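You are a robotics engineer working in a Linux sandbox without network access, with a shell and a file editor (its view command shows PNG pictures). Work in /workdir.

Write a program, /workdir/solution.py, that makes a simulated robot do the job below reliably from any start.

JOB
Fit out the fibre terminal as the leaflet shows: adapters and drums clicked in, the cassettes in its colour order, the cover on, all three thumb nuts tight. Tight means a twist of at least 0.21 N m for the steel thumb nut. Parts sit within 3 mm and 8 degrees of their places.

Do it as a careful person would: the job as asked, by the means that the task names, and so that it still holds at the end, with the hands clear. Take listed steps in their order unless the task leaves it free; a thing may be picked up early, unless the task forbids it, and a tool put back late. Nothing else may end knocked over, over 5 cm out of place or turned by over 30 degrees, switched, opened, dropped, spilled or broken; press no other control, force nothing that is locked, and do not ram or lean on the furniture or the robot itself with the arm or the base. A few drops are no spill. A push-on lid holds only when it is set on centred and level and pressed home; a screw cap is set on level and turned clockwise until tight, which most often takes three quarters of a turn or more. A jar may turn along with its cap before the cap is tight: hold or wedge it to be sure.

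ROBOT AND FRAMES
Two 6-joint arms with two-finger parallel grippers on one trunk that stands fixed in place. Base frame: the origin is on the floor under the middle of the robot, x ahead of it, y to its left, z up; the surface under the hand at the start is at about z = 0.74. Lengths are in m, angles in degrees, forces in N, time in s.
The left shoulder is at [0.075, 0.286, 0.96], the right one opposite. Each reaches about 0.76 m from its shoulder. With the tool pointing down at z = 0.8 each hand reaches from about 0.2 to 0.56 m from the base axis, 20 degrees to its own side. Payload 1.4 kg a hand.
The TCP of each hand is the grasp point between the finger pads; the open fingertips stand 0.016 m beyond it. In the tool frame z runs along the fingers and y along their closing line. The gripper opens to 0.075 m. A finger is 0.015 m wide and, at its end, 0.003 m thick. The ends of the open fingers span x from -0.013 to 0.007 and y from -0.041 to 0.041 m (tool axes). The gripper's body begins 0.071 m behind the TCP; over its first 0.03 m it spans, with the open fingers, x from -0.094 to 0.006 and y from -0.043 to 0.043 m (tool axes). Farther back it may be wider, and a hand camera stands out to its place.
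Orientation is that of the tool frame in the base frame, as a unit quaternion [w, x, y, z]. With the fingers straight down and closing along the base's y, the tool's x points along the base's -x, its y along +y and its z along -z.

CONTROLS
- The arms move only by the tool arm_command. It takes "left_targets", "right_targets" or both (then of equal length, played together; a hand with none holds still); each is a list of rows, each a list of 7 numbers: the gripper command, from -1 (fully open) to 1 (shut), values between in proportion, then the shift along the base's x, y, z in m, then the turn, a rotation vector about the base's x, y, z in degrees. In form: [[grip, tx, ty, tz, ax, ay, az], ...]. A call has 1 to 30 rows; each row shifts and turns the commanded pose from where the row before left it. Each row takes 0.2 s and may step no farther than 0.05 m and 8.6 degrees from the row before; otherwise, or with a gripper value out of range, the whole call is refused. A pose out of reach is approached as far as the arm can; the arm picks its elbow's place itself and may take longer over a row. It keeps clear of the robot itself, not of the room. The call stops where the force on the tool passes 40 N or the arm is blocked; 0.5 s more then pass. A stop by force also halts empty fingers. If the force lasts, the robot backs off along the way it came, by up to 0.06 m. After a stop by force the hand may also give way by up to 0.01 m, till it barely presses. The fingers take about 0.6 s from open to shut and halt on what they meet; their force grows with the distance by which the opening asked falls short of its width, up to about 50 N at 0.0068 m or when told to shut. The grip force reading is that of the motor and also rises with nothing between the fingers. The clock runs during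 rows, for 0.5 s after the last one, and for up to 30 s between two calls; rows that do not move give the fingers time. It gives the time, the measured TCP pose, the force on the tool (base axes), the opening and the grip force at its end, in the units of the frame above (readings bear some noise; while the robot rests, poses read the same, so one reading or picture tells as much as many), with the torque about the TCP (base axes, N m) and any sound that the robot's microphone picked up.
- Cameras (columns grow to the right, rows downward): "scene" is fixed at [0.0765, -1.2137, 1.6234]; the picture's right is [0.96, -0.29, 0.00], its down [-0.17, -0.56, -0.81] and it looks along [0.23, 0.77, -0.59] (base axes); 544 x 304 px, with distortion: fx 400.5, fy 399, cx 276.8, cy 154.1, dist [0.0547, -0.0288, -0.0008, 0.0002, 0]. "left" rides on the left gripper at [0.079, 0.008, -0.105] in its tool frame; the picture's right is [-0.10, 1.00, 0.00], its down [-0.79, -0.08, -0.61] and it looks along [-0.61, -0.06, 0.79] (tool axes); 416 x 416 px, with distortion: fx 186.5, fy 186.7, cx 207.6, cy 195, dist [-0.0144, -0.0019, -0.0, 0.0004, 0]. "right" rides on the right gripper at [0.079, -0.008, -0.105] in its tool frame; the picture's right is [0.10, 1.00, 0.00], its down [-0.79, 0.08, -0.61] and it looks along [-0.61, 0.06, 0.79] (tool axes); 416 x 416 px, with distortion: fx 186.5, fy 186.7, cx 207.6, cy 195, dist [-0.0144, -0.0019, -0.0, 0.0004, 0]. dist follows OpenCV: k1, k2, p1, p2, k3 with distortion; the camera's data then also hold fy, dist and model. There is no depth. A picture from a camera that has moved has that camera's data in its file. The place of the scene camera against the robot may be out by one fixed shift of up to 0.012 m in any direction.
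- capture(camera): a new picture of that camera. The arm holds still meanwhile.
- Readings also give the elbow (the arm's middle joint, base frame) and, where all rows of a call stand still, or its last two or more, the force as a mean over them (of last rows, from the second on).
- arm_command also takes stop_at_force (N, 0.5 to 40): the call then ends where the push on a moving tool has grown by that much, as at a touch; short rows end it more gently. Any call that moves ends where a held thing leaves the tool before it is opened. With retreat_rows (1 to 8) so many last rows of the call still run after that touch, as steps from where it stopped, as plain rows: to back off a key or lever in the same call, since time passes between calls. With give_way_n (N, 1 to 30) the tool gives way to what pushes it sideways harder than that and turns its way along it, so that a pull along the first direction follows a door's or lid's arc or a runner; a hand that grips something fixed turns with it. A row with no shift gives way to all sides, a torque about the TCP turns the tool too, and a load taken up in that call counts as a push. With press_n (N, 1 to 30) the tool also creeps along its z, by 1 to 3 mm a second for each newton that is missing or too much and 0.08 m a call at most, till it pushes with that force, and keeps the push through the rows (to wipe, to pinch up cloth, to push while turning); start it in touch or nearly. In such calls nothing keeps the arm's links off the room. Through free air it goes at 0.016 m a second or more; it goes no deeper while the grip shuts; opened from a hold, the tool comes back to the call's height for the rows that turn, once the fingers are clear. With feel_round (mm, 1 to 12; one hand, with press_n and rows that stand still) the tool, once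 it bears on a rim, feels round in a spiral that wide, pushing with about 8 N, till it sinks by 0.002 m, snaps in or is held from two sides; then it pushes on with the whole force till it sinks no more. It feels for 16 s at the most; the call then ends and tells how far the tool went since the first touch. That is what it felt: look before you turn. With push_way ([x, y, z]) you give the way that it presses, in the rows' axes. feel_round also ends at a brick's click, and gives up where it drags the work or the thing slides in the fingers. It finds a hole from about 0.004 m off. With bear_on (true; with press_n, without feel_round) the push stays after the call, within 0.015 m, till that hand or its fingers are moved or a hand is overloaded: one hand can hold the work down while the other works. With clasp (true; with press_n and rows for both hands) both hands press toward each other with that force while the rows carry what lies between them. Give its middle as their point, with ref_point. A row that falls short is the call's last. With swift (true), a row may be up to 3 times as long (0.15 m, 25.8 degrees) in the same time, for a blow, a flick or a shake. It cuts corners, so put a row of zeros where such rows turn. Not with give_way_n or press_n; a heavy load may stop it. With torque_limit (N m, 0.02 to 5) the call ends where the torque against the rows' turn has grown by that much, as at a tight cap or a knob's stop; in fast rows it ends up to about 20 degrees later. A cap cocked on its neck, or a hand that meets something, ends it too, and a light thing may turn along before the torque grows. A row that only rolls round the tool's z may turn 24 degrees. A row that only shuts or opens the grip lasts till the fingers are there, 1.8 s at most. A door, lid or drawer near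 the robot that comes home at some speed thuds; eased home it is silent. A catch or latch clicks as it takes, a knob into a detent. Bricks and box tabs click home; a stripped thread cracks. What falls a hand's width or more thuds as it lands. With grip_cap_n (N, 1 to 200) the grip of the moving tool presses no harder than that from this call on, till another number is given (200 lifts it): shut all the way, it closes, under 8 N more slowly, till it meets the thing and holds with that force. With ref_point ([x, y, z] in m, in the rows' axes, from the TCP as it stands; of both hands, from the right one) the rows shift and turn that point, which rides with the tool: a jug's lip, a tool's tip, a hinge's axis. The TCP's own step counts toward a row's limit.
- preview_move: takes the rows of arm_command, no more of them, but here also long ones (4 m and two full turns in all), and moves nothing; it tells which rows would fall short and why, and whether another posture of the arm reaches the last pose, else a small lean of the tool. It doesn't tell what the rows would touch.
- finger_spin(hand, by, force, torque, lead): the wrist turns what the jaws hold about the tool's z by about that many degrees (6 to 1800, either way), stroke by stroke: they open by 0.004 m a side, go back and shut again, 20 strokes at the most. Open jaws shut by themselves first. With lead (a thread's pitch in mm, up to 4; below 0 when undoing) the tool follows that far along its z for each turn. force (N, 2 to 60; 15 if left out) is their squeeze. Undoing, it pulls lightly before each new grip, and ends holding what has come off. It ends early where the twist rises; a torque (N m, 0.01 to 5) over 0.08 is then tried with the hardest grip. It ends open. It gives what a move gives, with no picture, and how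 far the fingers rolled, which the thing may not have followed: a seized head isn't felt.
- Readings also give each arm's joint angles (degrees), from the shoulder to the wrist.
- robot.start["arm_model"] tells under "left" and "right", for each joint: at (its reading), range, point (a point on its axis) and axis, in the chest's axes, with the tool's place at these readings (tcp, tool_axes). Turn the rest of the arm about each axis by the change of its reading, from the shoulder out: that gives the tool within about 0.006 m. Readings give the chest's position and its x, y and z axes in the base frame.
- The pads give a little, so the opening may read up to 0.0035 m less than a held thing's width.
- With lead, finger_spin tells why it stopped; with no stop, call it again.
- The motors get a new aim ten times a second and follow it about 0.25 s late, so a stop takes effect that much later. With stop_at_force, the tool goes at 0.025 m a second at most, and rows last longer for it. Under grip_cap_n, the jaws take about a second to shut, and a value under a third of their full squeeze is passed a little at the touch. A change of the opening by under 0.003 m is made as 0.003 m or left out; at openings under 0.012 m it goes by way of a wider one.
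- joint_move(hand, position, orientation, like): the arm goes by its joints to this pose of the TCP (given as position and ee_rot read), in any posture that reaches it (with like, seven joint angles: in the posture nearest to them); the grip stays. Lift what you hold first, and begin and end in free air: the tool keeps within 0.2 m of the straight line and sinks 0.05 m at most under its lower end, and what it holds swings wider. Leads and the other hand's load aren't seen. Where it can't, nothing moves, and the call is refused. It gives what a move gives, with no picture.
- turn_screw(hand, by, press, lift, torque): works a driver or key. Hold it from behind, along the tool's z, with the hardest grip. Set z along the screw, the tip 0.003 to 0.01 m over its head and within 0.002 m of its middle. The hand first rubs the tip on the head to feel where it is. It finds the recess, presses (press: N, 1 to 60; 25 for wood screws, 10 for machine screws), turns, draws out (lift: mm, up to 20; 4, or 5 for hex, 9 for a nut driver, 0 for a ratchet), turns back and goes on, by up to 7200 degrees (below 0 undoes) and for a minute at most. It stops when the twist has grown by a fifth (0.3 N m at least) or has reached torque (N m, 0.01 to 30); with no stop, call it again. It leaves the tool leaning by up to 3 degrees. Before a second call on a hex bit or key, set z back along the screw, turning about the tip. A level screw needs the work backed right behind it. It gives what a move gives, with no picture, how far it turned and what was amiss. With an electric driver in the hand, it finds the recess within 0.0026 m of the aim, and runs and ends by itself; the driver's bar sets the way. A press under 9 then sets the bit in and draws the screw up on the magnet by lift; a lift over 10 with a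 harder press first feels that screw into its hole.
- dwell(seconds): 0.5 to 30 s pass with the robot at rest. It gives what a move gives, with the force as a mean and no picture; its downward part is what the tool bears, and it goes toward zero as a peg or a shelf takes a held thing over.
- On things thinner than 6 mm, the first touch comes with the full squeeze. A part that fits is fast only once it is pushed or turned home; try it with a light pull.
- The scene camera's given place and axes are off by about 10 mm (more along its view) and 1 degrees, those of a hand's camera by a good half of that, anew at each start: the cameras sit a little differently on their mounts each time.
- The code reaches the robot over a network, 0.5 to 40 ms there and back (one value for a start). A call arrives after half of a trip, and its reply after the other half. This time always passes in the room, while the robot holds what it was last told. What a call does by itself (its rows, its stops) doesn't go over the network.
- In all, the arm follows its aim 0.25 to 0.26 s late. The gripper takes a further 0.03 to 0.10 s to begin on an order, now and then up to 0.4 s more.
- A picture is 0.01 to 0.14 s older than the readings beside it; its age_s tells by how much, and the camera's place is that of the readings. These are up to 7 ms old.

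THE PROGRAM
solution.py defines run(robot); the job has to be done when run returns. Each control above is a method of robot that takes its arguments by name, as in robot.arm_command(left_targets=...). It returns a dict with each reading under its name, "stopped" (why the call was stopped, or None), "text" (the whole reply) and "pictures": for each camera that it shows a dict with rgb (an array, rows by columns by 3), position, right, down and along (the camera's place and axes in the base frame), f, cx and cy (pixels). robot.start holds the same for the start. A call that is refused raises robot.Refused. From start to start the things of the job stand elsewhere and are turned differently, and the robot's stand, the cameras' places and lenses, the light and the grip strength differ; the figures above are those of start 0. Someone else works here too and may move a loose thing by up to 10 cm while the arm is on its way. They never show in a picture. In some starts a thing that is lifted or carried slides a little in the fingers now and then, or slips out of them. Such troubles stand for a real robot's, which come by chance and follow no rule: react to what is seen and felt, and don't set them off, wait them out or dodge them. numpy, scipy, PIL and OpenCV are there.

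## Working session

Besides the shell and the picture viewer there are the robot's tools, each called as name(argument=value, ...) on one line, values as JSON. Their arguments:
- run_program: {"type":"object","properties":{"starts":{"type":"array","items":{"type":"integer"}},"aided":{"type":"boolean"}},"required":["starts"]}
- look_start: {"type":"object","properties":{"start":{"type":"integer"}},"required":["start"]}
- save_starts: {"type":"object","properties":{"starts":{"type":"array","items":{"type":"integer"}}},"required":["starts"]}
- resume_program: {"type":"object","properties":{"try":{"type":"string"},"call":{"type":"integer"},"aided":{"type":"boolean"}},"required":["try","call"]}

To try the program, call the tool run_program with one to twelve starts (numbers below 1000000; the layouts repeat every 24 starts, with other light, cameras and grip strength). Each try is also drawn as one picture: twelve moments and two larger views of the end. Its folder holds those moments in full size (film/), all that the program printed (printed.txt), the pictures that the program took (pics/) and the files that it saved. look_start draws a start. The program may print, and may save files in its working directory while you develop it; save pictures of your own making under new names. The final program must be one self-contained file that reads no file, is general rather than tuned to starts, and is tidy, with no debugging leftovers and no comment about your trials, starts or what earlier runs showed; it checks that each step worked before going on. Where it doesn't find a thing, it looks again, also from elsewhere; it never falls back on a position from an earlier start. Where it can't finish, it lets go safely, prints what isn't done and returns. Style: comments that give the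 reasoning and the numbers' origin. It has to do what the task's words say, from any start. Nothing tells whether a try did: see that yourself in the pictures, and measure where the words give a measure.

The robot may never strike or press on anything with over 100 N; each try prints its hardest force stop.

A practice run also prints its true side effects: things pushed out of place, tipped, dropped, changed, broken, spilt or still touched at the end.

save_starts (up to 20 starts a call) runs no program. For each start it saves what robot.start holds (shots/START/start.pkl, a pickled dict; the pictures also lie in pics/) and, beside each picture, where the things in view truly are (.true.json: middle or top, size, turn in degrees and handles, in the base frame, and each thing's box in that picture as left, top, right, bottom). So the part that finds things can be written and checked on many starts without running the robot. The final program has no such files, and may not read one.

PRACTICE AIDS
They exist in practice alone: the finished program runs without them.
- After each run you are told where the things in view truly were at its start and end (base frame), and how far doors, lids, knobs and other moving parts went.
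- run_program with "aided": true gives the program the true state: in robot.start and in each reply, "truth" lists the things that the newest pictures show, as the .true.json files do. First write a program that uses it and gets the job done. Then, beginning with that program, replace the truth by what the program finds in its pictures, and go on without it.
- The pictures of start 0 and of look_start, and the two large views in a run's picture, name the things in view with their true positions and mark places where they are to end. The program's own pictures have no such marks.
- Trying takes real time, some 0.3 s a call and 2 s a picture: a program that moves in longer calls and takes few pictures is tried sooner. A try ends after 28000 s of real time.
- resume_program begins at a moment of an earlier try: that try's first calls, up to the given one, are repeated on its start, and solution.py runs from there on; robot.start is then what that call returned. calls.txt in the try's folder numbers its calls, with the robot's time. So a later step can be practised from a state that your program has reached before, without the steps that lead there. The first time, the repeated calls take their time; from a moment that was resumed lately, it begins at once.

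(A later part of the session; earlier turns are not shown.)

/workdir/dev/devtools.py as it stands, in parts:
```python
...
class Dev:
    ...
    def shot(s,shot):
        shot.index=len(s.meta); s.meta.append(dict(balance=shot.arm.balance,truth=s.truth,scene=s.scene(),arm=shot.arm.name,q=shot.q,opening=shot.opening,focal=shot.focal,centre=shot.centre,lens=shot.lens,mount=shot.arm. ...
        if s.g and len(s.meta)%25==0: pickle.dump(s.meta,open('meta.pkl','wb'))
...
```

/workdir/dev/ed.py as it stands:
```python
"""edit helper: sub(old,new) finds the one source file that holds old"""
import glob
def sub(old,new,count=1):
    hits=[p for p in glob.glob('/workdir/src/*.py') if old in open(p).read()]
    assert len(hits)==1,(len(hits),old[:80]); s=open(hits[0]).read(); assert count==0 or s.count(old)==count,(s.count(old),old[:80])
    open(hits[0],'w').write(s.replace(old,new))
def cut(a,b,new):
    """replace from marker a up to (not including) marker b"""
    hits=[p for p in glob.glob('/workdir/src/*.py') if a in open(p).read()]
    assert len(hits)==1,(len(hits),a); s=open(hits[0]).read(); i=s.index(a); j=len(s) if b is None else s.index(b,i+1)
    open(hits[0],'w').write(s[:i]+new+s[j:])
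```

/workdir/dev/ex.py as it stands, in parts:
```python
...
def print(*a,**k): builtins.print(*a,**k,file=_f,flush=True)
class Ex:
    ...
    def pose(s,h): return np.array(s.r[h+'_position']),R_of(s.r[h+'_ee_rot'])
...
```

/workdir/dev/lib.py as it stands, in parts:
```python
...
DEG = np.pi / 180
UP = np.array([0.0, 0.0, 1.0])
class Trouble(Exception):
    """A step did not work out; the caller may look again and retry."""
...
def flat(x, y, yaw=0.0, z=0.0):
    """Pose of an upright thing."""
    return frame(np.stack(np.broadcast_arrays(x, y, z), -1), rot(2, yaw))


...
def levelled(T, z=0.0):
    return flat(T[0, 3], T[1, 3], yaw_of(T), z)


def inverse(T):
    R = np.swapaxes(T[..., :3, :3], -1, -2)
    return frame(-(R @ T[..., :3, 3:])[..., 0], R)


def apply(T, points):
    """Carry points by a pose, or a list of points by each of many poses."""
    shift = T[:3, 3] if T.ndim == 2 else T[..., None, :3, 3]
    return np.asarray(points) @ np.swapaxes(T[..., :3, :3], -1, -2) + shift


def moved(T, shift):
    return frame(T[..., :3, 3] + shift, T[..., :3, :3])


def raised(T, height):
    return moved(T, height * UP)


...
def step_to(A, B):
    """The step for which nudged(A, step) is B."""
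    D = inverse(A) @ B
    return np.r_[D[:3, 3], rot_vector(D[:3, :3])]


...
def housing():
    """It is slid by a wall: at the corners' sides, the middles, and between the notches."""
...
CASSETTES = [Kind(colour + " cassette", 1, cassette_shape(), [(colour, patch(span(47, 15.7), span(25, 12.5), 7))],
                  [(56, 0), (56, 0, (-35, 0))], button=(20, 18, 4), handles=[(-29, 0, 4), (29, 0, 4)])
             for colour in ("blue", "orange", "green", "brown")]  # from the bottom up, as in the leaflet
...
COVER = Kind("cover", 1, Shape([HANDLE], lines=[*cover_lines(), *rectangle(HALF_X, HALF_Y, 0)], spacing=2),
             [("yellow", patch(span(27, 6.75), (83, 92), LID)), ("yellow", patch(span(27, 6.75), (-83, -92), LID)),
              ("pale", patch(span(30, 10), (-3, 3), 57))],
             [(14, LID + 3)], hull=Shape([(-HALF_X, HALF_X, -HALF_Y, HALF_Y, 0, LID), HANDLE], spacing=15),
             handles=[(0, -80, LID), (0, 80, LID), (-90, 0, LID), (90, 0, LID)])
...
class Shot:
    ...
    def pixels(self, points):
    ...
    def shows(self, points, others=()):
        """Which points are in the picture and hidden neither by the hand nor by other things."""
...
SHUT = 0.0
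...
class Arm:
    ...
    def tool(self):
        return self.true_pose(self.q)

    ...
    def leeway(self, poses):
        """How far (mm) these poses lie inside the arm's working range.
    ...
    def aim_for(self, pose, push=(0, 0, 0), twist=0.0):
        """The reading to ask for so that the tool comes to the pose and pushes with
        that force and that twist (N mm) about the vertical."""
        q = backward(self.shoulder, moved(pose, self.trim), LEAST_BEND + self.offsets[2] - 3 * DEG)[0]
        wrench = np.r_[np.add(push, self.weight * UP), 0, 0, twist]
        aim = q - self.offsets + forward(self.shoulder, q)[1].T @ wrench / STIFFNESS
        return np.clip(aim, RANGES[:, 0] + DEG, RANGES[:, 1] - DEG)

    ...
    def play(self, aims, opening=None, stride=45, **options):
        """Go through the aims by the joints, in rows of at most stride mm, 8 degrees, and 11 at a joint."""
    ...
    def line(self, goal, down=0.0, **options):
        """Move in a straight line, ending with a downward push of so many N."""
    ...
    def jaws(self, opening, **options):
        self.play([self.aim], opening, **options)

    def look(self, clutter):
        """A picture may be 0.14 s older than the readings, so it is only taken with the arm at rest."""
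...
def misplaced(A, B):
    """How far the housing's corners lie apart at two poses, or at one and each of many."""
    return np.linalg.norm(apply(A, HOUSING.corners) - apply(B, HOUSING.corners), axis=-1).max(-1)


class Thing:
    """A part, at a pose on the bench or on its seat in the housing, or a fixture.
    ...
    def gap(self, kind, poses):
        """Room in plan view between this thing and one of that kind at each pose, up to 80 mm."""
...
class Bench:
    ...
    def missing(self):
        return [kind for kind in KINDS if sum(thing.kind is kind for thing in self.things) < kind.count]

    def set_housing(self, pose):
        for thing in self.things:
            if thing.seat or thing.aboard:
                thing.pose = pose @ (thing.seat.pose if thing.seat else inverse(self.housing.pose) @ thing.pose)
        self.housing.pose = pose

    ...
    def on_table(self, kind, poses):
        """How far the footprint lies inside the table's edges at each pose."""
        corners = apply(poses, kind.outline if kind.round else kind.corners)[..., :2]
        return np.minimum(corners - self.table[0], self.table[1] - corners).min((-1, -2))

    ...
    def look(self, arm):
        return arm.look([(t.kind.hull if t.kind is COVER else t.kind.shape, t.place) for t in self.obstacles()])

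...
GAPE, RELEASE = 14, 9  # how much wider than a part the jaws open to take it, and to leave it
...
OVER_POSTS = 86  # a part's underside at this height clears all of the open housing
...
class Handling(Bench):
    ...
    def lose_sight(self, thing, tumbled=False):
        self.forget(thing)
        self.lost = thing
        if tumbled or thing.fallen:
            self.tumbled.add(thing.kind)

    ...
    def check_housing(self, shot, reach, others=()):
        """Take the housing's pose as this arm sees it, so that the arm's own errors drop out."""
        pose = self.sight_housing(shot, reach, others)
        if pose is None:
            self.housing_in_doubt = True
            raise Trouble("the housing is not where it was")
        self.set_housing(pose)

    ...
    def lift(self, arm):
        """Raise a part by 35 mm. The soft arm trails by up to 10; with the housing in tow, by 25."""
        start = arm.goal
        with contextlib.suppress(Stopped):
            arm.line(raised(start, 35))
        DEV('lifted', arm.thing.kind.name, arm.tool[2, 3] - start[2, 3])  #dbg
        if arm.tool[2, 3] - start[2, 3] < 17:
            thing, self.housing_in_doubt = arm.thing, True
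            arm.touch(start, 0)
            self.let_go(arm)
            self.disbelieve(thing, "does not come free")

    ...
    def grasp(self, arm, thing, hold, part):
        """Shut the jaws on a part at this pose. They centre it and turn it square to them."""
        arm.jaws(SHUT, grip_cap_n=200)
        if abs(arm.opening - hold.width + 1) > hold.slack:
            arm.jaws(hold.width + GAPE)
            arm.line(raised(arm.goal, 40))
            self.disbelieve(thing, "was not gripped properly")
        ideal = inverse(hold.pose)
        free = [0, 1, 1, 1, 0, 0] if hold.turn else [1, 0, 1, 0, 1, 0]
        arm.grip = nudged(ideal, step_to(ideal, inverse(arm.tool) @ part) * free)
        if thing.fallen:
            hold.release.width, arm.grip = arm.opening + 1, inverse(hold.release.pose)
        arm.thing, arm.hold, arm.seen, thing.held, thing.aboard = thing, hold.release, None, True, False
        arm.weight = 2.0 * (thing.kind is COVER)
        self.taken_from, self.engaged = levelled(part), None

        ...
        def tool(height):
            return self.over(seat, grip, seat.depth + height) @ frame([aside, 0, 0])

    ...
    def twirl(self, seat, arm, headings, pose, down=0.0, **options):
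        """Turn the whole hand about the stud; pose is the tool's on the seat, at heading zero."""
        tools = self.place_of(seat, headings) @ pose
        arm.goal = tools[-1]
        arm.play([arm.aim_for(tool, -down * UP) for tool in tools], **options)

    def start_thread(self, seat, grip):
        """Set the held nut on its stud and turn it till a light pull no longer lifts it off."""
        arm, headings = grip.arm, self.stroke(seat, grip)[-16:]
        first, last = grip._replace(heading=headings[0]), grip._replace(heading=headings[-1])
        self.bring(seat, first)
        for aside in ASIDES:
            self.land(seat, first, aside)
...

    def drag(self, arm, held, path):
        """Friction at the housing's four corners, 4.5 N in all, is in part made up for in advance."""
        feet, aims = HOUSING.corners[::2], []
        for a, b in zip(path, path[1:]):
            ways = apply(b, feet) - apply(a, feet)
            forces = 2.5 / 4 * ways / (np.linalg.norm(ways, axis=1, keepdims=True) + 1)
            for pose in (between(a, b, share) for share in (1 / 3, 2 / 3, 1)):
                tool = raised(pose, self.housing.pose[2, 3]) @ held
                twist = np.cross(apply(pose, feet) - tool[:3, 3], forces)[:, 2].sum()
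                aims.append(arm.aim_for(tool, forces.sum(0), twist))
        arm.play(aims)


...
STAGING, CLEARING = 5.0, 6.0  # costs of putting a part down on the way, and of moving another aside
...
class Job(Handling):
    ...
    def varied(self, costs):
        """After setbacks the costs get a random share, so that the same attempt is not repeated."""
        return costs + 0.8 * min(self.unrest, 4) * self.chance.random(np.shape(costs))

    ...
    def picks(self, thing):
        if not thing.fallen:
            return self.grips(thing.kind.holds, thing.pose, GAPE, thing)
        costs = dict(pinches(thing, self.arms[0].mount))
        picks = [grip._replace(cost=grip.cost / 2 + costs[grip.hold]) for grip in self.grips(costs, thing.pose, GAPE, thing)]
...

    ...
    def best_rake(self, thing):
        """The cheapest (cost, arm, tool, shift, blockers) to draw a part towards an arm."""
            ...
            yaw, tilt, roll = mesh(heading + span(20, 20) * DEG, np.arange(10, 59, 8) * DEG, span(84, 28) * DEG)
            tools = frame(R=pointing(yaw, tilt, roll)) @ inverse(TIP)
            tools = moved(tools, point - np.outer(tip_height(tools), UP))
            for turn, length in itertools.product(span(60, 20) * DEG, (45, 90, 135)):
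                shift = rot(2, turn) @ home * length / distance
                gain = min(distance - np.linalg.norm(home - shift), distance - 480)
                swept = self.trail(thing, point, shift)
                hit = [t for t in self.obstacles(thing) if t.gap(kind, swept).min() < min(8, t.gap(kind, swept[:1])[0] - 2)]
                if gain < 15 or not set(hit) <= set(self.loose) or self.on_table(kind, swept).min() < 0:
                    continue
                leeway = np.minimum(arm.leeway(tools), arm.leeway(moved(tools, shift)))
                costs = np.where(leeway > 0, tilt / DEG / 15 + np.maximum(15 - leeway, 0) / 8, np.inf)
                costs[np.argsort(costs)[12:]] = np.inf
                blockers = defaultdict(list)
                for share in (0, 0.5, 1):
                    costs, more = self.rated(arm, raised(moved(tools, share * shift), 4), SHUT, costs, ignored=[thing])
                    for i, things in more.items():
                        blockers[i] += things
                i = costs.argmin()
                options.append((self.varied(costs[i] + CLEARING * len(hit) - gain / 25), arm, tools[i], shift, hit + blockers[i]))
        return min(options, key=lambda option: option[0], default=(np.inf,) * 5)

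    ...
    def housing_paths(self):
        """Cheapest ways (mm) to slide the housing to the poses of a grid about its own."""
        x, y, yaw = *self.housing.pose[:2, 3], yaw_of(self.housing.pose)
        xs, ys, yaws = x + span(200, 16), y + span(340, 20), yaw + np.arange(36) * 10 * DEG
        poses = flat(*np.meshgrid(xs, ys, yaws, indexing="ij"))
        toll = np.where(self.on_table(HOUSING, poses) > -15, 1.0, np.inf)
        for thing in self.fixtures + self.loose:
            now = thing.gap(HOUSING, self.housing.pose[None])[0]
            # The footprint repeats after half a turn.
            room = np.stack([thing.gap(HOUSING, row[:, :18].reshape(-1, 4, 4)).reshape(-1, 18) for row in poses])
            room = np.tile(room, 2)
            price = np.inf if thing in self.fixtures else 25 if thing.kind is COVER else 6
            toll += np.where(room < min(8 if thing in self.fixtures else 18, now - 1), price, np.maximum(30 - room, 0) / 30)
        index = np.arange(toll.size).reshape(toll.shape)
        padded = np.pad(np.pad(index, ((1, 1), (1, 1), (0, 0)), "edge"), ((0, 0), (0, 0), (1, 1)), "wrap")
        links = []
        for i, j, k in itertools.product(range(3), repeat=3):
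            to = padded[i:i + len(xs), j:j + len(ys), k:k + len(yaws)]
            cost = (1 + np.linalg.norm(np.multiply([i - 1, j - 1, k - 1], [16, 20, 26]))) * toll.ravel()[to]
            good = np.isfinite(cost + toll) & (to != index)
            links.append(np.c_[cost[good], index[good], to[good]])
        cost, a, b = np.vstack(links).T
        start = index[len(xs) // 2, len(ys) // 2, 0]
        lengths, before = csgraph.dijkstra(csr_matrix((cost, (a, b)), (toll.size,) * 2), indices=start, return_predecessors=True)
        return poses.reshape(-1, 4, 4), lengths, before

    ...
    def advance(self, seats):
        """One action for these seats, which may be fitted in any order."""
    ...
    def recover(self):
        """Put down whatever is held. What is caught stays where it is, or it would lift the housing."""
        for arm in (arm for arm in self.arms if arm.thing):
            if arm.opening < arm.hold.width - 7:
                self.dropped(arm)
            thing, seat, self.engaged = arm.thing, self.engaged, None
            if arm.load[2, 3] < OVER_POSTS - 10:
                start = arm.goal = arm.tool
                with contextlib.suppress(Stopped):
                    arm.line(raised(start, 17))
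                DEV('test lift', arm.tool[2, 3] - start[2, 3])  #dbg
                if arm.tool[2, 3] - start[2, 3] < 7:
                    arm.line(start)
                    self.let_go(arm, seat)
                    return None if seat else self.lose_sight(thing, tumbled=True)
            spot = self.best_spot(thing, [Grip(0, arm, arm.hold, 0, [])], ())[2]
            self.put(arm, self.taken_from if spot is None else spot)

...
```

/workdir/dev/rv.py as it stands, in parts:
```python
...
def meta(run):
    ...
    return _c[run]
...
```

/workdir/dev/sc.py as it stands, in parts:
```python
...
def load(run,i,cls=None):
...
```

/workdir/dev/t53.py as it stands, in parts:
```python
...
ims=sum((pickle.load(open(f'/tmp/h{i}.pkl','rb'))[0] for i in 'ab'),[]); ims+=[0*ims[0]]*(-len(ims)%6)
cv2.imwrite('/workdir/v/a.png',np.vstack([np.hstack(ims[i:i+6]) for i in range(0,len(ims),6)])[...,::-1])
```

```bash
cd /workdir/dev; cat > /tmp/e.py <<'E'
from ed import *
cut('''        arm.jaws(SHUT, grip_cap_n=200)
        held = inverse(self.housing.pose) @ arm.tool''','''    def drag(self, arm, held, path):''','''        held, height = inverse(self.housing.pose) @ arm.tool, arm.tool[2, 3]
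        try:
            arm.jaws(SHUT, grip_cap_n=200)
            held = inverse(self.housing.pose) @ arm.tool
            if arm.opening < grip.hold.width + 4:
                self.tow(arm, held, path)
        finally:  # however that ended, the pull is eased off and the jaws open before the hand rises
            self.set_housing(levelled(arm.tool @ inverse(held)))
            arm.goal, self.housing_in_doubt = arm.tool, True
            arm.line(raised(arm.goal, min(height - arm.goal[2, 3], 0)))
            arm.jaws(grip.hold.width + 20)
            arm.line(raised(arm.goal, OVER_POSTS - 16))
        self.check_housing(self.look(arm), 25)
        self.set_housing(levelled(self.housing.pose))
        self.housing_in_doubt = False

    def tow(self, arm, held, path):
        """The housing trails the soft arm by up to 25 mm, and by more only if it has caught.
        At the end, the aim is set beyond by what is still missing."""
        for stage in (path[i:i + 4] for i in range(0, len(path) - 1, 3)):
            now = self.drag(arm, held, stage)
            DEV('towed', misplaced(now, stage[-1]))  #dbg
            if misplaced(now, stage[-1]) > 38:
                raise Trouble("the housing has caught on something")
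        goal = path[-1]
        for _ in range(2):
            DEV('slid', DEV.xyw(path[0]), DEV.xyw(path[-1]), DEV.xyw(now), arm.opening, arm.wrench)  #dbg
            further = goal @ inverse(now) @ path[-1]
            if 6 < misplaced(now, path[-1]) < 30 and arm.leeway(further @ held) > -5:
                now, goal = self.drag(arm, held, [goal, further]), further

''')
sub('''        """Friction at the housing's four corners, 4.5 N in all, is in part made up for in advance."""''',
'''        """Go through these poses of the housing, and tell where it has got to.
        Friction at its four corners, 4.5 N in all, is in part made up for in advance."""''')
sub('''                aims.append(arm.aim_for(tool, forces.sum(0), twist))
        arm.play(aims)''','''                aims.append(arm.aim_for(tool, forces.sum(0), twist))
        arm.play(aims)
        return levelled(arm.tool @ inverse(held))''')
sub('''        arm.goal = tools[-1]
        # The table rubs with about half the load.
        arm.play([arm.aim_for(pose, down * (0.5 * shift / length - UP)) for pose in tools])
        DEV('raked', thing.kind.name, shift, DEV.six(step_to(arm.goal, arm.tool)))  #dbg
        arm.goal = arm.tool
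        arm.line(raised(arm.goal, 45))
        thing.pose = moved(thing.pose, shift)
        self.lose_sight(thing)
''','''        with contextlib.suppress(Stopped):  # part of the way is a gain too
            # The table rubs with about half the load.
            arm.play([arm.aim_for(pose, down * (0.5 * shift / length - UP)) for pose in tools])
        DEV('raked', thing.kind.name, shift, DEV.six(step_to(tools[-1], arm.tool)))  #dbg
        thing.pose, arm.goal = moved(thing.pose, (arm.tool - tool)[:3, 3] * [1, 1, 0]), arm.tool
        self.lose_sight(thing)
        arm.line(raised(arm.goal, 45))
''')
sub('''        """Raise a part by 35 mm. The soft arm trails by up to 10; with the housing in tow, by 25."""''',
'''        """Raise a part by 35 mm. The soft arm trails by up to 10, at full stretch by 20;
        with the housing in tow by 25, and by more on something fixed."""''')
sub('''        if arm.tool[2, 3] - start[2, 3] < 17:
''','''        near = self.housing.gap(arm.thing.kind, self.taken_from[None])[0] < 12
        if arm.tool[2, 3] - start[2, 3] < (17 if near else 8):
''')
sub("arm.weight = 2.0 * (thing.kind is COVER)","arm.weight = 3.0 * (thing.kind is COVER)  # the other parts weigh next to nothing")
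sub('''                if gain < 15 or not set(hit) <= set(self.loose) or self.on_table(kind, swept).min() < 0:
                    continue
''','''                edge = self.on_table(kind, swept)
                if gain < 15 or not set(hit) <= set(self.loose) or edge.min() < min(10, edge[0] - 4):
                    continue
''')
sub('''                options.append((self.varied(costs[i] + CLEARING * len(hit) - gain / 25), arm, tools[i], shift, hit + blockers[i]))
''','''                cost = costs[i] + CLEARING * len(hit) + max(40 - edge[-1], 0) / 10 - gain / 25
                options.append((self.varied(cost), arm, tools[i], shift, hit + blockers[i]))
''')
sub('''            price = np.inf if thing in self.fixtures else 25 if thing.kind is COVER else 6
            toll += np.where(room < min(8 if thing in self.fixtures else 18, now - 1), price, np.maximum(30 - room, 0) / 30)
''','''            fixed = thing in self.fixtures
            price = np.inf if fixed else 25 if thing.kind is COVER else 6  # of moving it out of the way
            risk = np.maximum(30 - room, 0) / 30 + fixed * (np.maximum(20 - room, 0) / 4) ** 2
            toll += np.where(room < min(8 if fixed else 18, now - 1), price, risk)
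''')
sub('''        for arm in (arm for arm in self.arms if arm.thing):
            if arm.opening''','''        for arm in (arm for arm in self.arms if not arm.thing and arm.asked == SHUT):
            arm.jaws(arm.opening + GAPE)  # they may have caught something
        for arm in (arm for arm in self.arms if arm.thing):
            if arm.opening''')
E
export OMP_NUM_THREADS=1; PYTHONPATH=.:$PYTHONPATH python /tmp/e.py; ../build; PYTHONPATH=.:$PYTHONPATH python - <<'E'
from sc import *
j=load('025_start318',117,Job)
g=Thing(CASSETTES[2],flat(589,505,-82*DEG)); j.things.append(g)
r=j.best_rake(g); print(j.on_table(g.kind,g.pose), j.picks(g), r[0], r[3], [t.kind.name for t in r[4]])
E
cat mock.py | head -70
```

```text
-5.410250263960393 [] 3.599272221938483 [-45.   -0.9   0. ] []
from lib import *; import traceback,lib,pickle,sys,time,io,glob
ST={}
for f in ("stock_96.pkl","stock_1.pkl"): ST.update({k%24:v for k,v in pickle.load(open(f,"rb")).items()})
K={k.name:k for k in KINDS}
class Rb: Refused=KeyError; start=pickle.load(open('/workdir/shots/0/start.pkl','rb'))
class Mock(Job):
    def get_bearings(s): pass
    def search(s,k): raise Trouble("search "+k.name)
    def survey(s): return []
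    def map_table(s,_): pass
    def take_stock(s,_): pass
    def lose(s,t,why,tumbled=0): raise Trouble(t.kind.name+why)
    def find_lost(s): pass
    def park(s,a): pass
    def take(s,t,g): g.arm.thing=t; g.arm.hold=g.hold; t.held=True; s.note('')
    def note(s,x): s.acts.append(x) if x else 0
    def put(s,arm,pose): t=arm.thing; t.held=False; arm.thing=None; t.pose=pose; s.note('s:'+t.kind.name[:2]+t.kind.name.split()[-1][:3])
    def fit(s,seat,g): t=g.arm.thing; t.held=False; g.arm.thing=None; t.seat=seat; seat.thing=t; seat.fast=True; s.set_housing(s.housing.pose); s.worst=max(s.worst,(round(float(g.cost),1),seat.name,g.hold.tilt))
    def start_thread(s,seat,g): s.fit(seat,g)
    def rake(s,t,arm,tool,shift): t.pose=s.trail(t,apply(tool,TIP[:3,3]),shift)[-1]; s.note('r:'+t.kind.name[:2]+t.kind.name.split()[-1][:3])
    def slide(s,g,path): s.note(f'H{apart(path[0],path[-1]):.0f}/{wrapped(yaw_of(path[-1])-yaw_of(path[0]))/DEG:.0f}'); s.set_housing(path[-1])
def setup(st):
    d=ST[st]; j=Mock(Rb); j.acts=[]; j.worst=(0,'',0); j.housing.pose=d['H']; j.table=d['table']; j.strip=Thing(STRIP,d['strip']); j.leaflet=Thing(LEAFLET,d['leaflet']); j.fixtures+=[j.strip,j.leaflet]
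    j.things=[Thing(K[n],p) for n,p in d['things']]
    EXTRA={14:[('cover',flat(540,-425,-100*DEG))],22:[('cover',flat(530,-480,-88*DEG))],18:[('cover',flat(520,-500,0))],2:[('thumb nut',flat(715,-20))],23:[('capsule',flat(470,-400))]}
    for n,p in EXTRA.get(st,[]):
        if sum(t.kind is K[n] for t in j.things)<K[n].count: j.things.append(Thing(K[n],p))
    return j
if __name__=='__main__':
    v='v' in sys.argv
    for st in [int(a) for a in sys.argv[1:] if a!='v']:
        j=setup(st); DEV.f=None if v else io.StringIO(); t=time.time(); msgs=[]; lib.print=lambda *a: msgs.append(str(a[-1])); DEV.crash=lambda: (print(traceback.format_exc()),sys.exit())
        j.work()
        print(st,f'{time.time()-t:.0f}s',' '.join(j.acts)[:260],j.worst,[s.name for s in sum(j.open_steps(),[])][:1],set(msgs) or '',flush=True)
```

```bash
cd /workdir/dev; export OMP_NUM_THREADS=1; (timeout 560 python mock.py 0 1 2 3 4 5 6 7 8 9 10 11 > /tmp/m1.txt 2>&1 &) ; timeout 560 python mock.py 12 13 14 15 16 17 18 19 20 21 22 23 > /tmp/m2.txt 2>&1; sleep 5; cut -c1-300 /tmp/m1.txt /tmp/m2.txt
```

```text
0 10s s:spspl s:orcas s:grcas s:brcas s:drdru (6.1, 'stack nut', 16) [] 
1 17s H26/-10 r:drdru s:drdru s:thnut H32/90 H43/10 r:orcas r:brcas H26/-90 s:drdru (5.1, 'left cover nut', 16) [] 
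2 14s s:cocov s:spspl s:thnut H48/-20 s:grada s:grada r:grcas s:grcas s:thnut H51/30 s:drdru r:thnut s:thnut H62/60 (5.0, 'right cover nut', 16) [] 
3 12s s:spspl r:orcas r:blcas r:blcas s:orcas r:brcas H51/0 (6.6, 'splitter', 28) [] 
4 11s s:thnut s:thnut H48/0 s:spspl s:orcas s:thnut (6.0, 'stack nut', 16) [] 
5 11s H52/10 r:orcas s:drdru r:brcas s:drdru s:thnut (5.8, 'stack nut', 16) [] 
Traceback (most recent call last):
  File "/workdir/dev/mock.py", line 32, in <module>
    j=setup(st); DEV.f=None if v else io.StringIO(); t=time.time(); msgs=[]; lib.print=lambda *a: msgs.append(str(a[-1])); DEV.crash=lambda: (print(traceback.format_exc()),sys.exit())
  File "/workdir/dev/mock.py", line 23, in setup
    d=ST[st]; j=Mock(Rb); j.acts=[]; j.worst=(0,'',0); j.housing.pose=d['H']; j.table=d['table']; j.strip=Thing(STRIP,d['strip']); j.leaflet=Thing(LEAFLET,d['leaflet']); j.fixtures+=[j.strip,j.leaflet]
      ~~^^^^
KeyError: 6
12 23s r:orcas r:orcas s:orcas s:grcas s:blada H101/0 s:blada r:brcas r:brcas H86/90 s:cacap s:drdru s:grgro s:grgro s:thnut r:cocov H160/-10 s:thnut (5.4, 'brown cassette', 35) [] 
13 19s s:grada s:grada H52/10 s:grada s:thnut H43/-40 s:spspl s:spspl H26/50 H43/80 r:blcas r:orcas r:brcas s:cacap H140/-80 s:drdru s:thnut s:thnut H82/10 s:cocov s:thnut (5.3, 'splitter', 28) [] 
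14 10s H52/-10 s:spspl r:brcas s:thnut s:thnut (5.3, 'stack nut', 16) [] 
15 11s s:spspl s:grgro H89/10 s:blcas s:brcas s:drdru s:thnut (6.8, 'splitter', 28) [] 
16 11s s:blcas r:orcas s:orcas r:grcas s:grcas s:brcas H43/0 s:drdru r:thnut (5.8, 'left cover nut', 16) [] 
17 9s s:blcas r:orcas r:grcas r:orcas s:drdru H77/-80 r:drdru s:drdru s:thnut r:cocov s:thnut (6.5, 'orange cassette', 35) [] 
18 6s s:grcas r:brcas s:drdru s:thnut s:thnut (5.6, 'orange cassette', 28) [] 
19 10s s:thnut H48/0 r:orcas s:brcas (4.0, 'stack nut', 8) [] 
20 13s s:spspl s:blcas s:orcas s:grcas r:brcas s:brcas H51/10 s:thnut (6.3, 'brown cassette', 35) [] 
Traceback (most recent call last):
  File "/workdir/dev/mock.py", line 32, in <module>
    j=setup(st); DEV.f=None if v else io.StringIO(); t=time.time(); msgs=[]; lib.print=lambda *a: msgs.append(str(a[-1])); DEV.crash=lambda: (print(traceback.format_exc()),sys.exit())
  File "/workdir/dev/mock.py", line 23, in setup
    d=ST[st]; j=Mock(Rb); j.acts=[]; j.worst=(0,'',0); j.housing.pose=d['H']; j.table=d['table']; j.strip=Thing(STRIP,d['strip']); j.leaflet=Thing(LEAFLET,d['leaflet']); j.fixtures+=[j.strip,j.leaflet]
      ~~^^^^
KeyError: 21
```

```bash
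cd /workdir/dev; export OMP_NUM_THREADS=1; (timeout 560 python mock.py 7 8 9 10 11 > /tmp/m1.txt 2>&1 &) ; timeout 560 python mock.py 22 23 > /tmp/m2.txt 2>&1; sleep 45; cut -c1-300 /tmp/m1.txt /tmp/m2.txt
```

```text
7 40s s:grada s:grada s:thnut H48/10 s:grada s:grada r:brcas s:thnut H20/-40 H52/-50 H38/-40 H32/-60 H48/-30 H52/-30 H43/-20 r:orcas H26/30 H62/20 s:drdru H82/30 s:drdru H102/-30 H206/-100 H77/-30 s:grgro s:grgro s:grgro r:cocov s:cocov s:thnut s:thnut (5.3, 'splitter', 28) [] 
8 18s H32/0 s:thnut r:thnut s:thnut (4.9, 'brown cassette', 35) [] 
9 19s s:thnut s:thnut H88/-60 s:grada r:orcas r:grcas r:orcas r:brcas s:drdru s:drdru H40/50 s:thnut (5.6, 'right drum', 22) [] 
Traceback (most recent call last):
  File "/workdir/dev/mock.py", line 32, in <module>
    j=setup(st); DEV.f=None if v else io.StringIO(); t=time.time(); msgs=[]; lib.print=lambda *a: msgs.append(str(a[-1])); DEV.crash=lambda: (print(traceback.format_exc()),sys.exit())
  File "/workdir/dev/mock.py", line 23, in setup
    d=ST[st]; j=Mock(Rb); j.acts=[]; j.worst=(0,'',0); j.housing.pose=d['H']; j.table=d['table']; j.strip=Thing(STRIP,d['strip']); j.leaflet=Thing(LEAFLET,d['leaflet']); j.fixtures+=[j.strip,j.leaflet]
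      ~~^^^^
KeyError: 10
22 12s s:grada H26/70 r:orcas r:brcas r:drdru s:drdru (6.1, 'right cover nut', 16) [] 
23 29s s:grada r:cocov s:grgro s:thnut r:cocov s:grgro r:cocov s:cocov H68/-30 H68/110 r:blcas r:orcas r:orcas r:orcas r:grcas r:brcas s:grgro s:cacap H203/-80 s:drdru s:grgro s:grgro s:cocov s:thnut s:thnut (4.4, 'right cover nut', 16) [] 
```

```bash
cd /workdir/dev; export OMP_NUM_THREADS=1; timeout 560 python mock.py 7 v 2>&1 | sed -E 's/ +/ /g' | grep -E "PLAN (place|slide|rake|stage)|TROUBLE" | cut -c1-130 | head -50;  ./lg 025_start319 0 3000 "PLAN place|table"
```

```text
[0s c0 p-1] PLAN place [631 -70 -91 0 0] -> [583 -70 -81 0 0] 631.01 6929
[0s c0 p-1] PLAN stage green adapter left 8 [438 51 -89 8 0] -> [446 425 0 0 0] 1.38
[0s c0 p-1] PLAN stage green adapter right 8 [439 1 -89 8 0] -> [ 471 -275 45 0 0] 1.12
[0s c0 p-1] PLAN stage thumb nut right 8 [479 -51 0 0 0] -> [ 396 -250 0 0 0] 1.02
[0s c0 p-1] PLAN slide right 16 5 5
[0s c0 p-1] PLAN stage green adapter left 8 [505 198 -79 0 0] -> [496 100 45 0 0] 10.58
[0s c0 p-1] PLAN stage green adapter left 8 [442 146 90 8 0] -> [496 100 45 0 0] 10.89
[0s c0 p-1] PLAN place [583 -70 -81 0 0] -> [ 583 -50 -121 0 0] 977.99 6867
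[0s c0 p-1] PLAN rake brown cassette left [615 147 -89 0 0] [-73.4 52.1 0. ] 162 -2.14
[0s c0 p-1] PLAN stage thumb nut right 8 [ 430 -100 0 0 0] -> [ 471 -275 0 0 0] 0.46
[0s c0 p-1] PLAN slide right 16 6 6
[0s c0 p-1] PLAN place [ 583 -50 -121 0 0] -> [599 -50 149 0 0] 393.34 6885
[0s c0 p-1] PLAN slide right 28 7 12
[0s c0 p-1] PLAN slide right 16 6 6
[0s c0 p-1] PLAN place [599 -50 149 0 0] -> [583 -50 59 0 0] 357.77 6918
[0s c0 p-1] PLAN slide left 28 8 12
[0s c0 p-1] PLAN slide right 16 5 5
[0s c0 p-1] PLAN place [583 -50 59 0 0] -> [615 10 9 0 0] 229.32 6885
[0s c0 p-1] PLAN slide right 16 5 7
[0s c0 p-1] PLAN slide left 16 3 3
[0s c0 p-1] PLAN rake orange cassette left [749 361 76 0 0] [-122.3 -57.2 0. ] 138 -2.2
[0s c0 p-1] PLAN place [615 10 9 0 0] -> [583 -50 59 0 0] 234.02 7103
[0s c0 p-1] PLAN slide left 16 4 7
[0s c0 p-1] PLAN slide right 16 4 4
[0s c0 p-1] PLAN stage drum left 8 [527 139 0 0 0] -> [471 50 45 0 0] 6.86
[0s c0 p-1] PLAN place [583 -50 59 0 0] -> [567 30 89 0 0] 145.19 6887
[0s c0 p-1] PLAN slide right 16 5 5
[0s c0 p-1] PLAN stage drum left 42 [686 194 0 0 0] -> [596 225 0 0 0] 14.37
[0s c0 p-1] PLAN place [567 30 89 0 0] -> [535 370 -71 0 0] 621.39 all 6994
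[0s c0 p-1] PLAN slide left 16 5 19
[0s c0 p-1] PLAN slide left 28 12 15
[0s c0 p-1] PLAN slide left 16 4 4
[0s c0 p-1] PLAN stage grommet right 8 [ 417 -179 38 0 0] -> [ 396 -100 112 0 0] 2.52
[0s c0 p-1] PLAN stage grommet right 8 [ 460 -184 -82 0 0] -> [ 396 -100 112 0 0] 3.1
[0s c0 p-1] PLAN stage grommet right 8 [ 427 -417 -15 0 0] -> [ 396 -100 112 0 0] 2.99
[0s c0 p-1] PLAN rake cover right [ 652 -362 91 0 0] [ -79.4 -109.2 0. ] 170 -1.52
[0s c0 p-1] PLAN stage cover right 49 [ 568 -446 110 0 0] -> [596 50 0 0 0] 23.74
[0s c0 p-1] PLAN stage thumb nut right 8 [ 471 -275 0 0 0] -> [396 -75 0 0 0] 4.27
[0s c0 p-1] PLAN stage thumb nut right 8 [ 396 -250 0 0 0] -> [ 396 -100 0 0 0] 6.12
[127s c88 p27] table [366 -656 1006 538] strip [438 91 89 0 0] leaflet [903 -161 -92 0 0]
[127s c88 p27] PLAN place [631 -75 -91 0 0] -> [583 -75 -81 0 0] 732.97 6901
[407s c276 p62] PLAN place [580 -78 -81 0 0] -> [580 -58 -81 0 0] 163.18 6783
[511s c345 p74] PLAN place [577 -57 -81 0 0] -> [593 -37 179 0 0] 1204.96 6842
[552s c373 p79] PLAN place [575 -54 -81 0 0] -> [607 6 -171 0 0] 394.45 6847
[719s c490 p99] PLAN place [601 -1 -172 0 0] -> [633 -21 138 0 0] 206.45 6940
[801s c548 p109] PLAN place [633 -25 137 0 0] -> [585 -45 77 0 0] 234.92 6927
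[826s c565 p112] PLAN place [581 -48 76 0 0] -> [597 -28 -4 0 0] 409.94 6773
[1230s c828 p159] PLAN place [592 -27 -5 0 0] -> [592 -67 95 0 0] 400.54 6834
[1711s c1105 p203] PLAN place [590 -66 97 0 0] -> [574 -46 77 0 0] 230.29 6752
[1832s c1200 p221] PLAN place [574 -42 77 0 0] -> [606 18 177 0 0] 392.86 6736
[1917s c1276 p234] PLAN place [608 20 177 0 0] -> [576 20 -93 0 0] 383.61 6986
[2318s c1607 p287] PLAN place [566 18 -93 0 0] -> [550 318 -83 0 0] 392.57 all 6886
[2718s c1885 p339] table [366 -659 1006 535] strip [438 91 90 0 0] leaflet [903 -161 -92 0 0]
[2940s c2043 p385] PLAN place [549 319 -83 0 0] -> [517 379 -103 0 0] 130.2 all 1118
```

```bash
cd /workdir/dev; N=1 ./sq 025_start314 025_start315 025_start320 025_start322 025_start323 025_start324 024_start305 024_start307 | cut -c1-110
```

```text
== 025_start314
[483s c330 p67] TROUBLE the cover cannot be taken as planned
[510s c334 p68] TROUBLE the cover is not where it was
[623s c401 p80] TROUBLE the left arm: stopped in row 7 (left hand): the arm was blocked (hand on something out
[1090s c720 p132] TROUBLE the left arm: stopped in row 6 (left hand): the held thing left the tool; the comman
[1090s c720 p132] TROUBLE the orange cassette has left the fingers
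[2398s c1510 p264] TROUBLE the thumb nut cannot be taken as planned
   x2 TROUBLE the cover is not where it was
   x2 TROUBLE the left arm: stopped in row  (left hand): the arm was blocked
[2781s c1683 p292] cpu 523.49 wall 7359.49
== 025_start315
[378s c261 p57] TROUBLE the green adapter was not gripped properly
[428s c289 p63] TROUBLE the green adapter is not where it was
[450s c299 p66] TROUBLE the green adapter cannot be taken as planned
   x3 TROUBLE the green adapter was not gripped properly
[2467s c1441 p263] cpu 522.85 wall 6945.27
== 025_start320
[1428s c1020 p183] TROUBLE the thumb nut is not where it was
[1532s c1108 p199] TROUBLE the cover is not where it was
[2365s c1456 p255] cpu 436.2 wall 7002.89
== 025_start322
[1548s c1092 p197] TROUBLE the cover does not come free
   x2 TROUBLE the cover does not come free
[2332s c1437 p253] cpu 415.76 wall 6465.31
== 025_start323
[787s c541 p105] TROUBLE the green cassette is not where it was
[1614s c1088 p197] TROUBLE the cover cannot be taken as planned
[2521s c1498 p262] cpu 472.92 wall 7185.17
== 025_start324
[1006s c673 p129] TROUBLE the housing is not where it was
[1014s c678 p130] TROUBLE the left arm: it did not get to its place
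[1863s c1285 p230] TROUBLE the cover is not where it was
[1904s c1312 p236] TROUBLE the right arm: it did not get to its place
[1908s c1317 p237] TROUBLE the cover cannot be taken as planned
[2731s c1656 p293] cpu 529.87 wall 7884.68
== 024_start305
[791s c527 p103] cannot 23.74 -4.49
[791s c527 p103] TROUBLE the orange cassette cannot be fitted as it is held
[1500s c973 p179] TROUBLE the drum is not where it was
[2059s c1362 p254] TROUBLE the cover cannot be fitted as it is held
[2111s c1406 p262] TROUBLE the housing is not where it was
   x3 TROUBLE the drum is not where it was
   x2 cannot  
[3099s c1856 p334] cpu 664.16 wall 8481.87
== 024_start307
[384s c261 p57] TROUBLE the green adapter is not where it was
[1574s c1078 p199] TROUBLE the housing is not where it was
[2433s c1419 p253] cpu 464.54 wall 8050.19
```

```bash
cd /workdir/dev; ./lg 025_start315 355 520 "PLAN|TROUBLE|refind|took|lifted|lie |suspect"; echo; ./lg 025_start324 985 1030 "PLAN|TROUBLE|housing|slid|still"; ./lg 025_start324 1850 1925 "PLAN|TROUBLE|refind"; W=200 ./cl 025_start324 674 678;  W=200 ./cl 025_start324 1307 1312
```

```text
[356s c248 p56] refind green adapter [0.6 0.3 0 0 0 -0.5] 0.75
[369s c252 p57] refind green adapter [0.7 0.3 0 0 0 0] 0.66
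[378s c261 p57] TROUBLE the green adapter was not gripped properly
[382s c264 p58] PLAN fit adapter 5 left 22 3.44 3.58
[386s c267 p59] refind green adapter [-2 2.2 0 0 0 -1.6] 0.76
[399s c271 p60] refind green adapter [1.1 -0.2 0 0 0 0.2] 0.69
[408s c279 p60] TROUBLE the green adapter was not gripped properly
[411s c282 p61] PLAN fit adapter 5 left 28 3.94 2.5
[416s c285 p62] refind green adapter [-4.6 3.1 0 0 0 -0.4] 0.64
[428s c289 p63] refind green adapter [-4.8 -0.7 0 0 0 1] 0.57
[428s c289 p63] TROUBLE the green adapter is not where it was
[433s c292 p64] PLAN fit adapter 5 left 28 5.28 2.89
[438s c295 p65] refind green adapter [-4.6 2.1 0 0 0 -0.5] 0.67
[450s c299 p66] refind green adapter [5.9 0.2 -8 0 0 0.5] 0.99
[450s c299 p66] TROUBLE the green adapter cannot be taken as planned
[450s c299 p66] PLAN stage green adapter left 0 [348 281 -70 0 0] -> [363 375 -113 0 0] 13.49
[457s c302 p67] refind green adapter [0.7 -4.5 8 0 0 -0.2] 0.84
[470s c306 p68] refind green adapter [0.1 -1.3 0 0 0 -0.3] 0.72
[478s c314 p68] TROUBLE the green adapter was not gripped properly
[491s c323 p71] suspect [346.6 297.9 8] 0.64
[491s c323 p71] suspect [258.6 217.9 16] 0.52
[491s c323 p71] suspect [258.6 269.9 16] 0.49
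[491s c323 p71] lie green adapter [338 291 -69 1 1] [0.95, 1.05, 1.02]
[491s c323 p71] PLAN fit adapter 5 left 28 8.72 3.56

[986s c658 p125] still moving [-1 -1.1 -1.1]
[988s c660 p126] housing [11.1 0 4 0 -2.4 -0.2] 0.95
[1006s c673 p129] housing [-12 0.9 0.3 0.4 -0.1 0.2] 0.62
[1006s c673 p129] housing [-12 0.9 0.3 0.4 -0.1 0.2] 0.62
[1006s c673 p129] TROUBLE the housing is not where it was
[1014s c678 p130] TROUBLE the left arm: it did not get to its place
[1023s c686 p130] still moving [0 -1.1 0.6]
[1024s c688 p131] housing [-9.7 2.1 -1.7 -0.5 -0.5 0] 0.69
[1028s c691 p132] PLAN fit brown cassette left 35 4.08 7.71
[1852s c1278 p229] PLAN fit cover right 35 7.18 3.37
[1863s c1285 p230] refind cover [-7.3 -15.8 0 0 0 -0.6] 0.56
[1863s c1285 p230] TROUBLE the cover is not where it was
[1876s c1288 p231] PLAN stage thumb nut right 8 [430 -348 0 0 0] -> [364 -525 0 0 0] 1.02
[1881s c1291 p232] refind thumb nut [-1.3 -2.8 0 0 0 0] 0.82
[1884s c1295 p233] refind thumb nut [0.1 -0.5 0 0 0 0] 0.76
[1900s c1311 p236] refind thumb nut [1.7 -0.8 0 0 0 0] 0.78
[1900s c1311 p236] PLAN fit cover right 35 7.93 3.84
[1904s c1312 p236] TROUBLE the right arm: it did not get to its place
[1904s c1312 p236] PLAN fit cover right 35 7.46 3.5
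[1908s c1317 p237] refind cover [-0.4 10.7 0 0 0 0] 1.03
[1908s c1317 p237] TROUBLE the cover cannot be taken as planned
[1908s c1317 p237] PLAN rake cover right [585 -344 -89 0 0] [-44.8 3.8 0] 170 -1.09
[1920s c1321 p238] refind cover [-1.6 -9.2 0 0 0 -0.3] 0.99
674 1010.9 arm l 14 g1.00 [-96.6 262.7 -41.3] [0 0 21.8] > [478.7 304.7 49.1] [-0.6 -0.8 1.8] [0.0 0.02 -0.01] 55.0 53.0 
677 1013.1 arm l 2 g1.00 [-1.6 -0.8 -40.8] [-1.2 2.9 -0.1] > [487.4 304.5 22.2] [-2.1 -0.5 7.9] [0.0 0.36 0.04] 55.0 53.1 
678 1013.8 arm l 1 g1.00 [-5.6 0.1 -5.7] [0 0 0] > [487.9 305.5 19.3] [0.3 -0.6 6.5] [0.03 0.41 0.03] 55.0 52.6 
1307 1896.7 arm r 2 g1.00 [-2.6 2.1 -4.4] [0.5 0.5 0] > [393.2 -530.1 24.8] [0.8 -1.0 5.6] [0.12 0.1 0.06] 26.4 52.9 
1308 1897.6 arm r 1 g-0.12 [0 0 0] [0 0 0] > [393.1 -530.2 23.8] [0.2 0.3 3.1] [-0.01 0.02 0.01] 42.5 0.1 
1309 1898.5 arm r 2 g-0.12 [2.2 -1.9 51.3] [-0.5 -0.5 0] > [392.2 -529 65] [1.3 -1.5 -2.1] [-0.06 -0.01 0.0] 42.5 0.0 
1312 1904.2 arm r 17 g0.25 [202.6 212.7 56.6] [-20.3 -21.8 -87.2] > [637.3 -314.5 143.9] [-5.1 -1.4 -2.9] [0.13 -0.76 0.02] 28.4 0.0 
```

```bash
cd /workdir; ls shots | tr '\n' ' '; ls shots/3 shots/3/pics; python - <<'E'
import json,glob
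f=sorted(glob.glob('/workdir/shots/3/pics/*true.json'))[0]
d=json.load(open(f)); print(type(d), json.dumps(d)[:1200])
E
```

```text
0 1 10 11 12 13 14 15 16 17 18 19 2 20 21 22 23 3 4 5 6 7 8 9 shots/3:
pics
start.pkl

shots/3/pics:
000_left.json
000_left.png
000_left.true.json
000_right.json
000_right.png
000_right.true.json
000_scene.json
000_scene.png
000_scene.true.json
<class 'dict'> {"time_s": 0.0, "things": [{"name": "terminal housing", "centre": [0.512, -0.018, 0.777], "size": [0.26, 0.21, 0.074], "yaw": -86.0, "tilt": 0, "foot_top_z": [0.74, 0.814], "box": [65, 159, 205, 242]}, {"name": "splitter cartridge", "centre": [0.424, 0.214, 0.746], "size": [0.08, 0.05, 0.012], "yaw": 100.0, "tilt": 0, "foot_top_z": [0.74, 0.752], "box": [221, 151, 261, 182]}, {"name": "blue splice cassette", "centre": [0.704, 0.18, 0.744], "size": [0.1, 0.056, 0.009], "yaw": 94.0, "tilt": 0, "foot_top_z": [0.74, 0.749], "box": [209, 240, 243, 257]}, {"name": "orange splice cassette", "centre": [0.618, 0.199, 0.744], "size": [0.1, 0.056, 0.009], "yaw": 74.0, "tilt": 0, "foot_top_z": [0.74, 0.749], "box": [214, 219, 254, 238]}, {"name": "green splice cassette", "centre": [0.518, 0.259, 0.744], "size": [0.1, 0.056, 0.009], "yaw": -89.0, "tilt": 0, "foot_top_z": [0.74, 0.749], "box": [238, 187, 280, 211]}, {"name": "brown splice cassette", "centre": [0.717, 0.404, 0.744], "size": [0.1, 0.056, 0.009], "yaw": 58.0, "tilt": 0, "foot_top_z": [0.74, 0.749]}, {"name": "desiccant capsule", "centre": [0.5, -0.503, 0.755], "size": [0.022, 0.022, 0.03], "yaw": -166.0, "tilt": 0, "foot_top_z": [0
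```

```bash
cd /workdir/dev; export OMP_NUM_THREADS=1; cat > /tmp/t.py <<'E'
from sc import *
import glob,os
tiles=[]
for r in sorted(glob.glob('../runs/025_*')):
    r=os.path.basename(r); M=meta(r)[0]
    L=[T for n,T in M[40]['scene']['fixtures'] if n=='leaflet'][0]
    u,v=np.meshgrid(np.arange(-235,235,1.2),np.arange(340,0,-1.2))
    P=np.stack([u,-85+v*np.sin(25*DEG)+0*u,v*np.cos(25*DEG)],-1)
    W=apply(L,P.reshape(-1,3)).reshape(P.shape)
    best=None
    for i in range(0,min(len(M),140)):
        m=M[i]
        if i>27 and i%2: continue
        s=shot(r,i); sub_=W[::20,::20].reshape(-1,3)
        vis=s.shows(sub_).mean(); d=np.linalg.norm(s.pose[:3,3]-sub_.mean(0))
        sc_=vis**2/d
        if best is None or sc_>best[0]: best=(sc_,i,s)
    s=best[2]; px=s.pixels(W).astype(np.float32)
    img=cv2.remap(s.rgb,px[...,0],px[...,1],cv2.INTER_CUBIC); cv2.putText(img,r[-3:]+' %d'%best[1],(2,12),0,0.45,(255,255,0)); tiles.append(img)
im=np.vstack([np.hstack(tiles[i:i+4]) for i in range(0,12,4)])
cv2.imwrite('/workdir/v/a.png',im[...,::-1])
E
PYTHONPATH=.:$PYTHONPATH timeout 550 python /tmp/t.py
```

```text
(no output)
```

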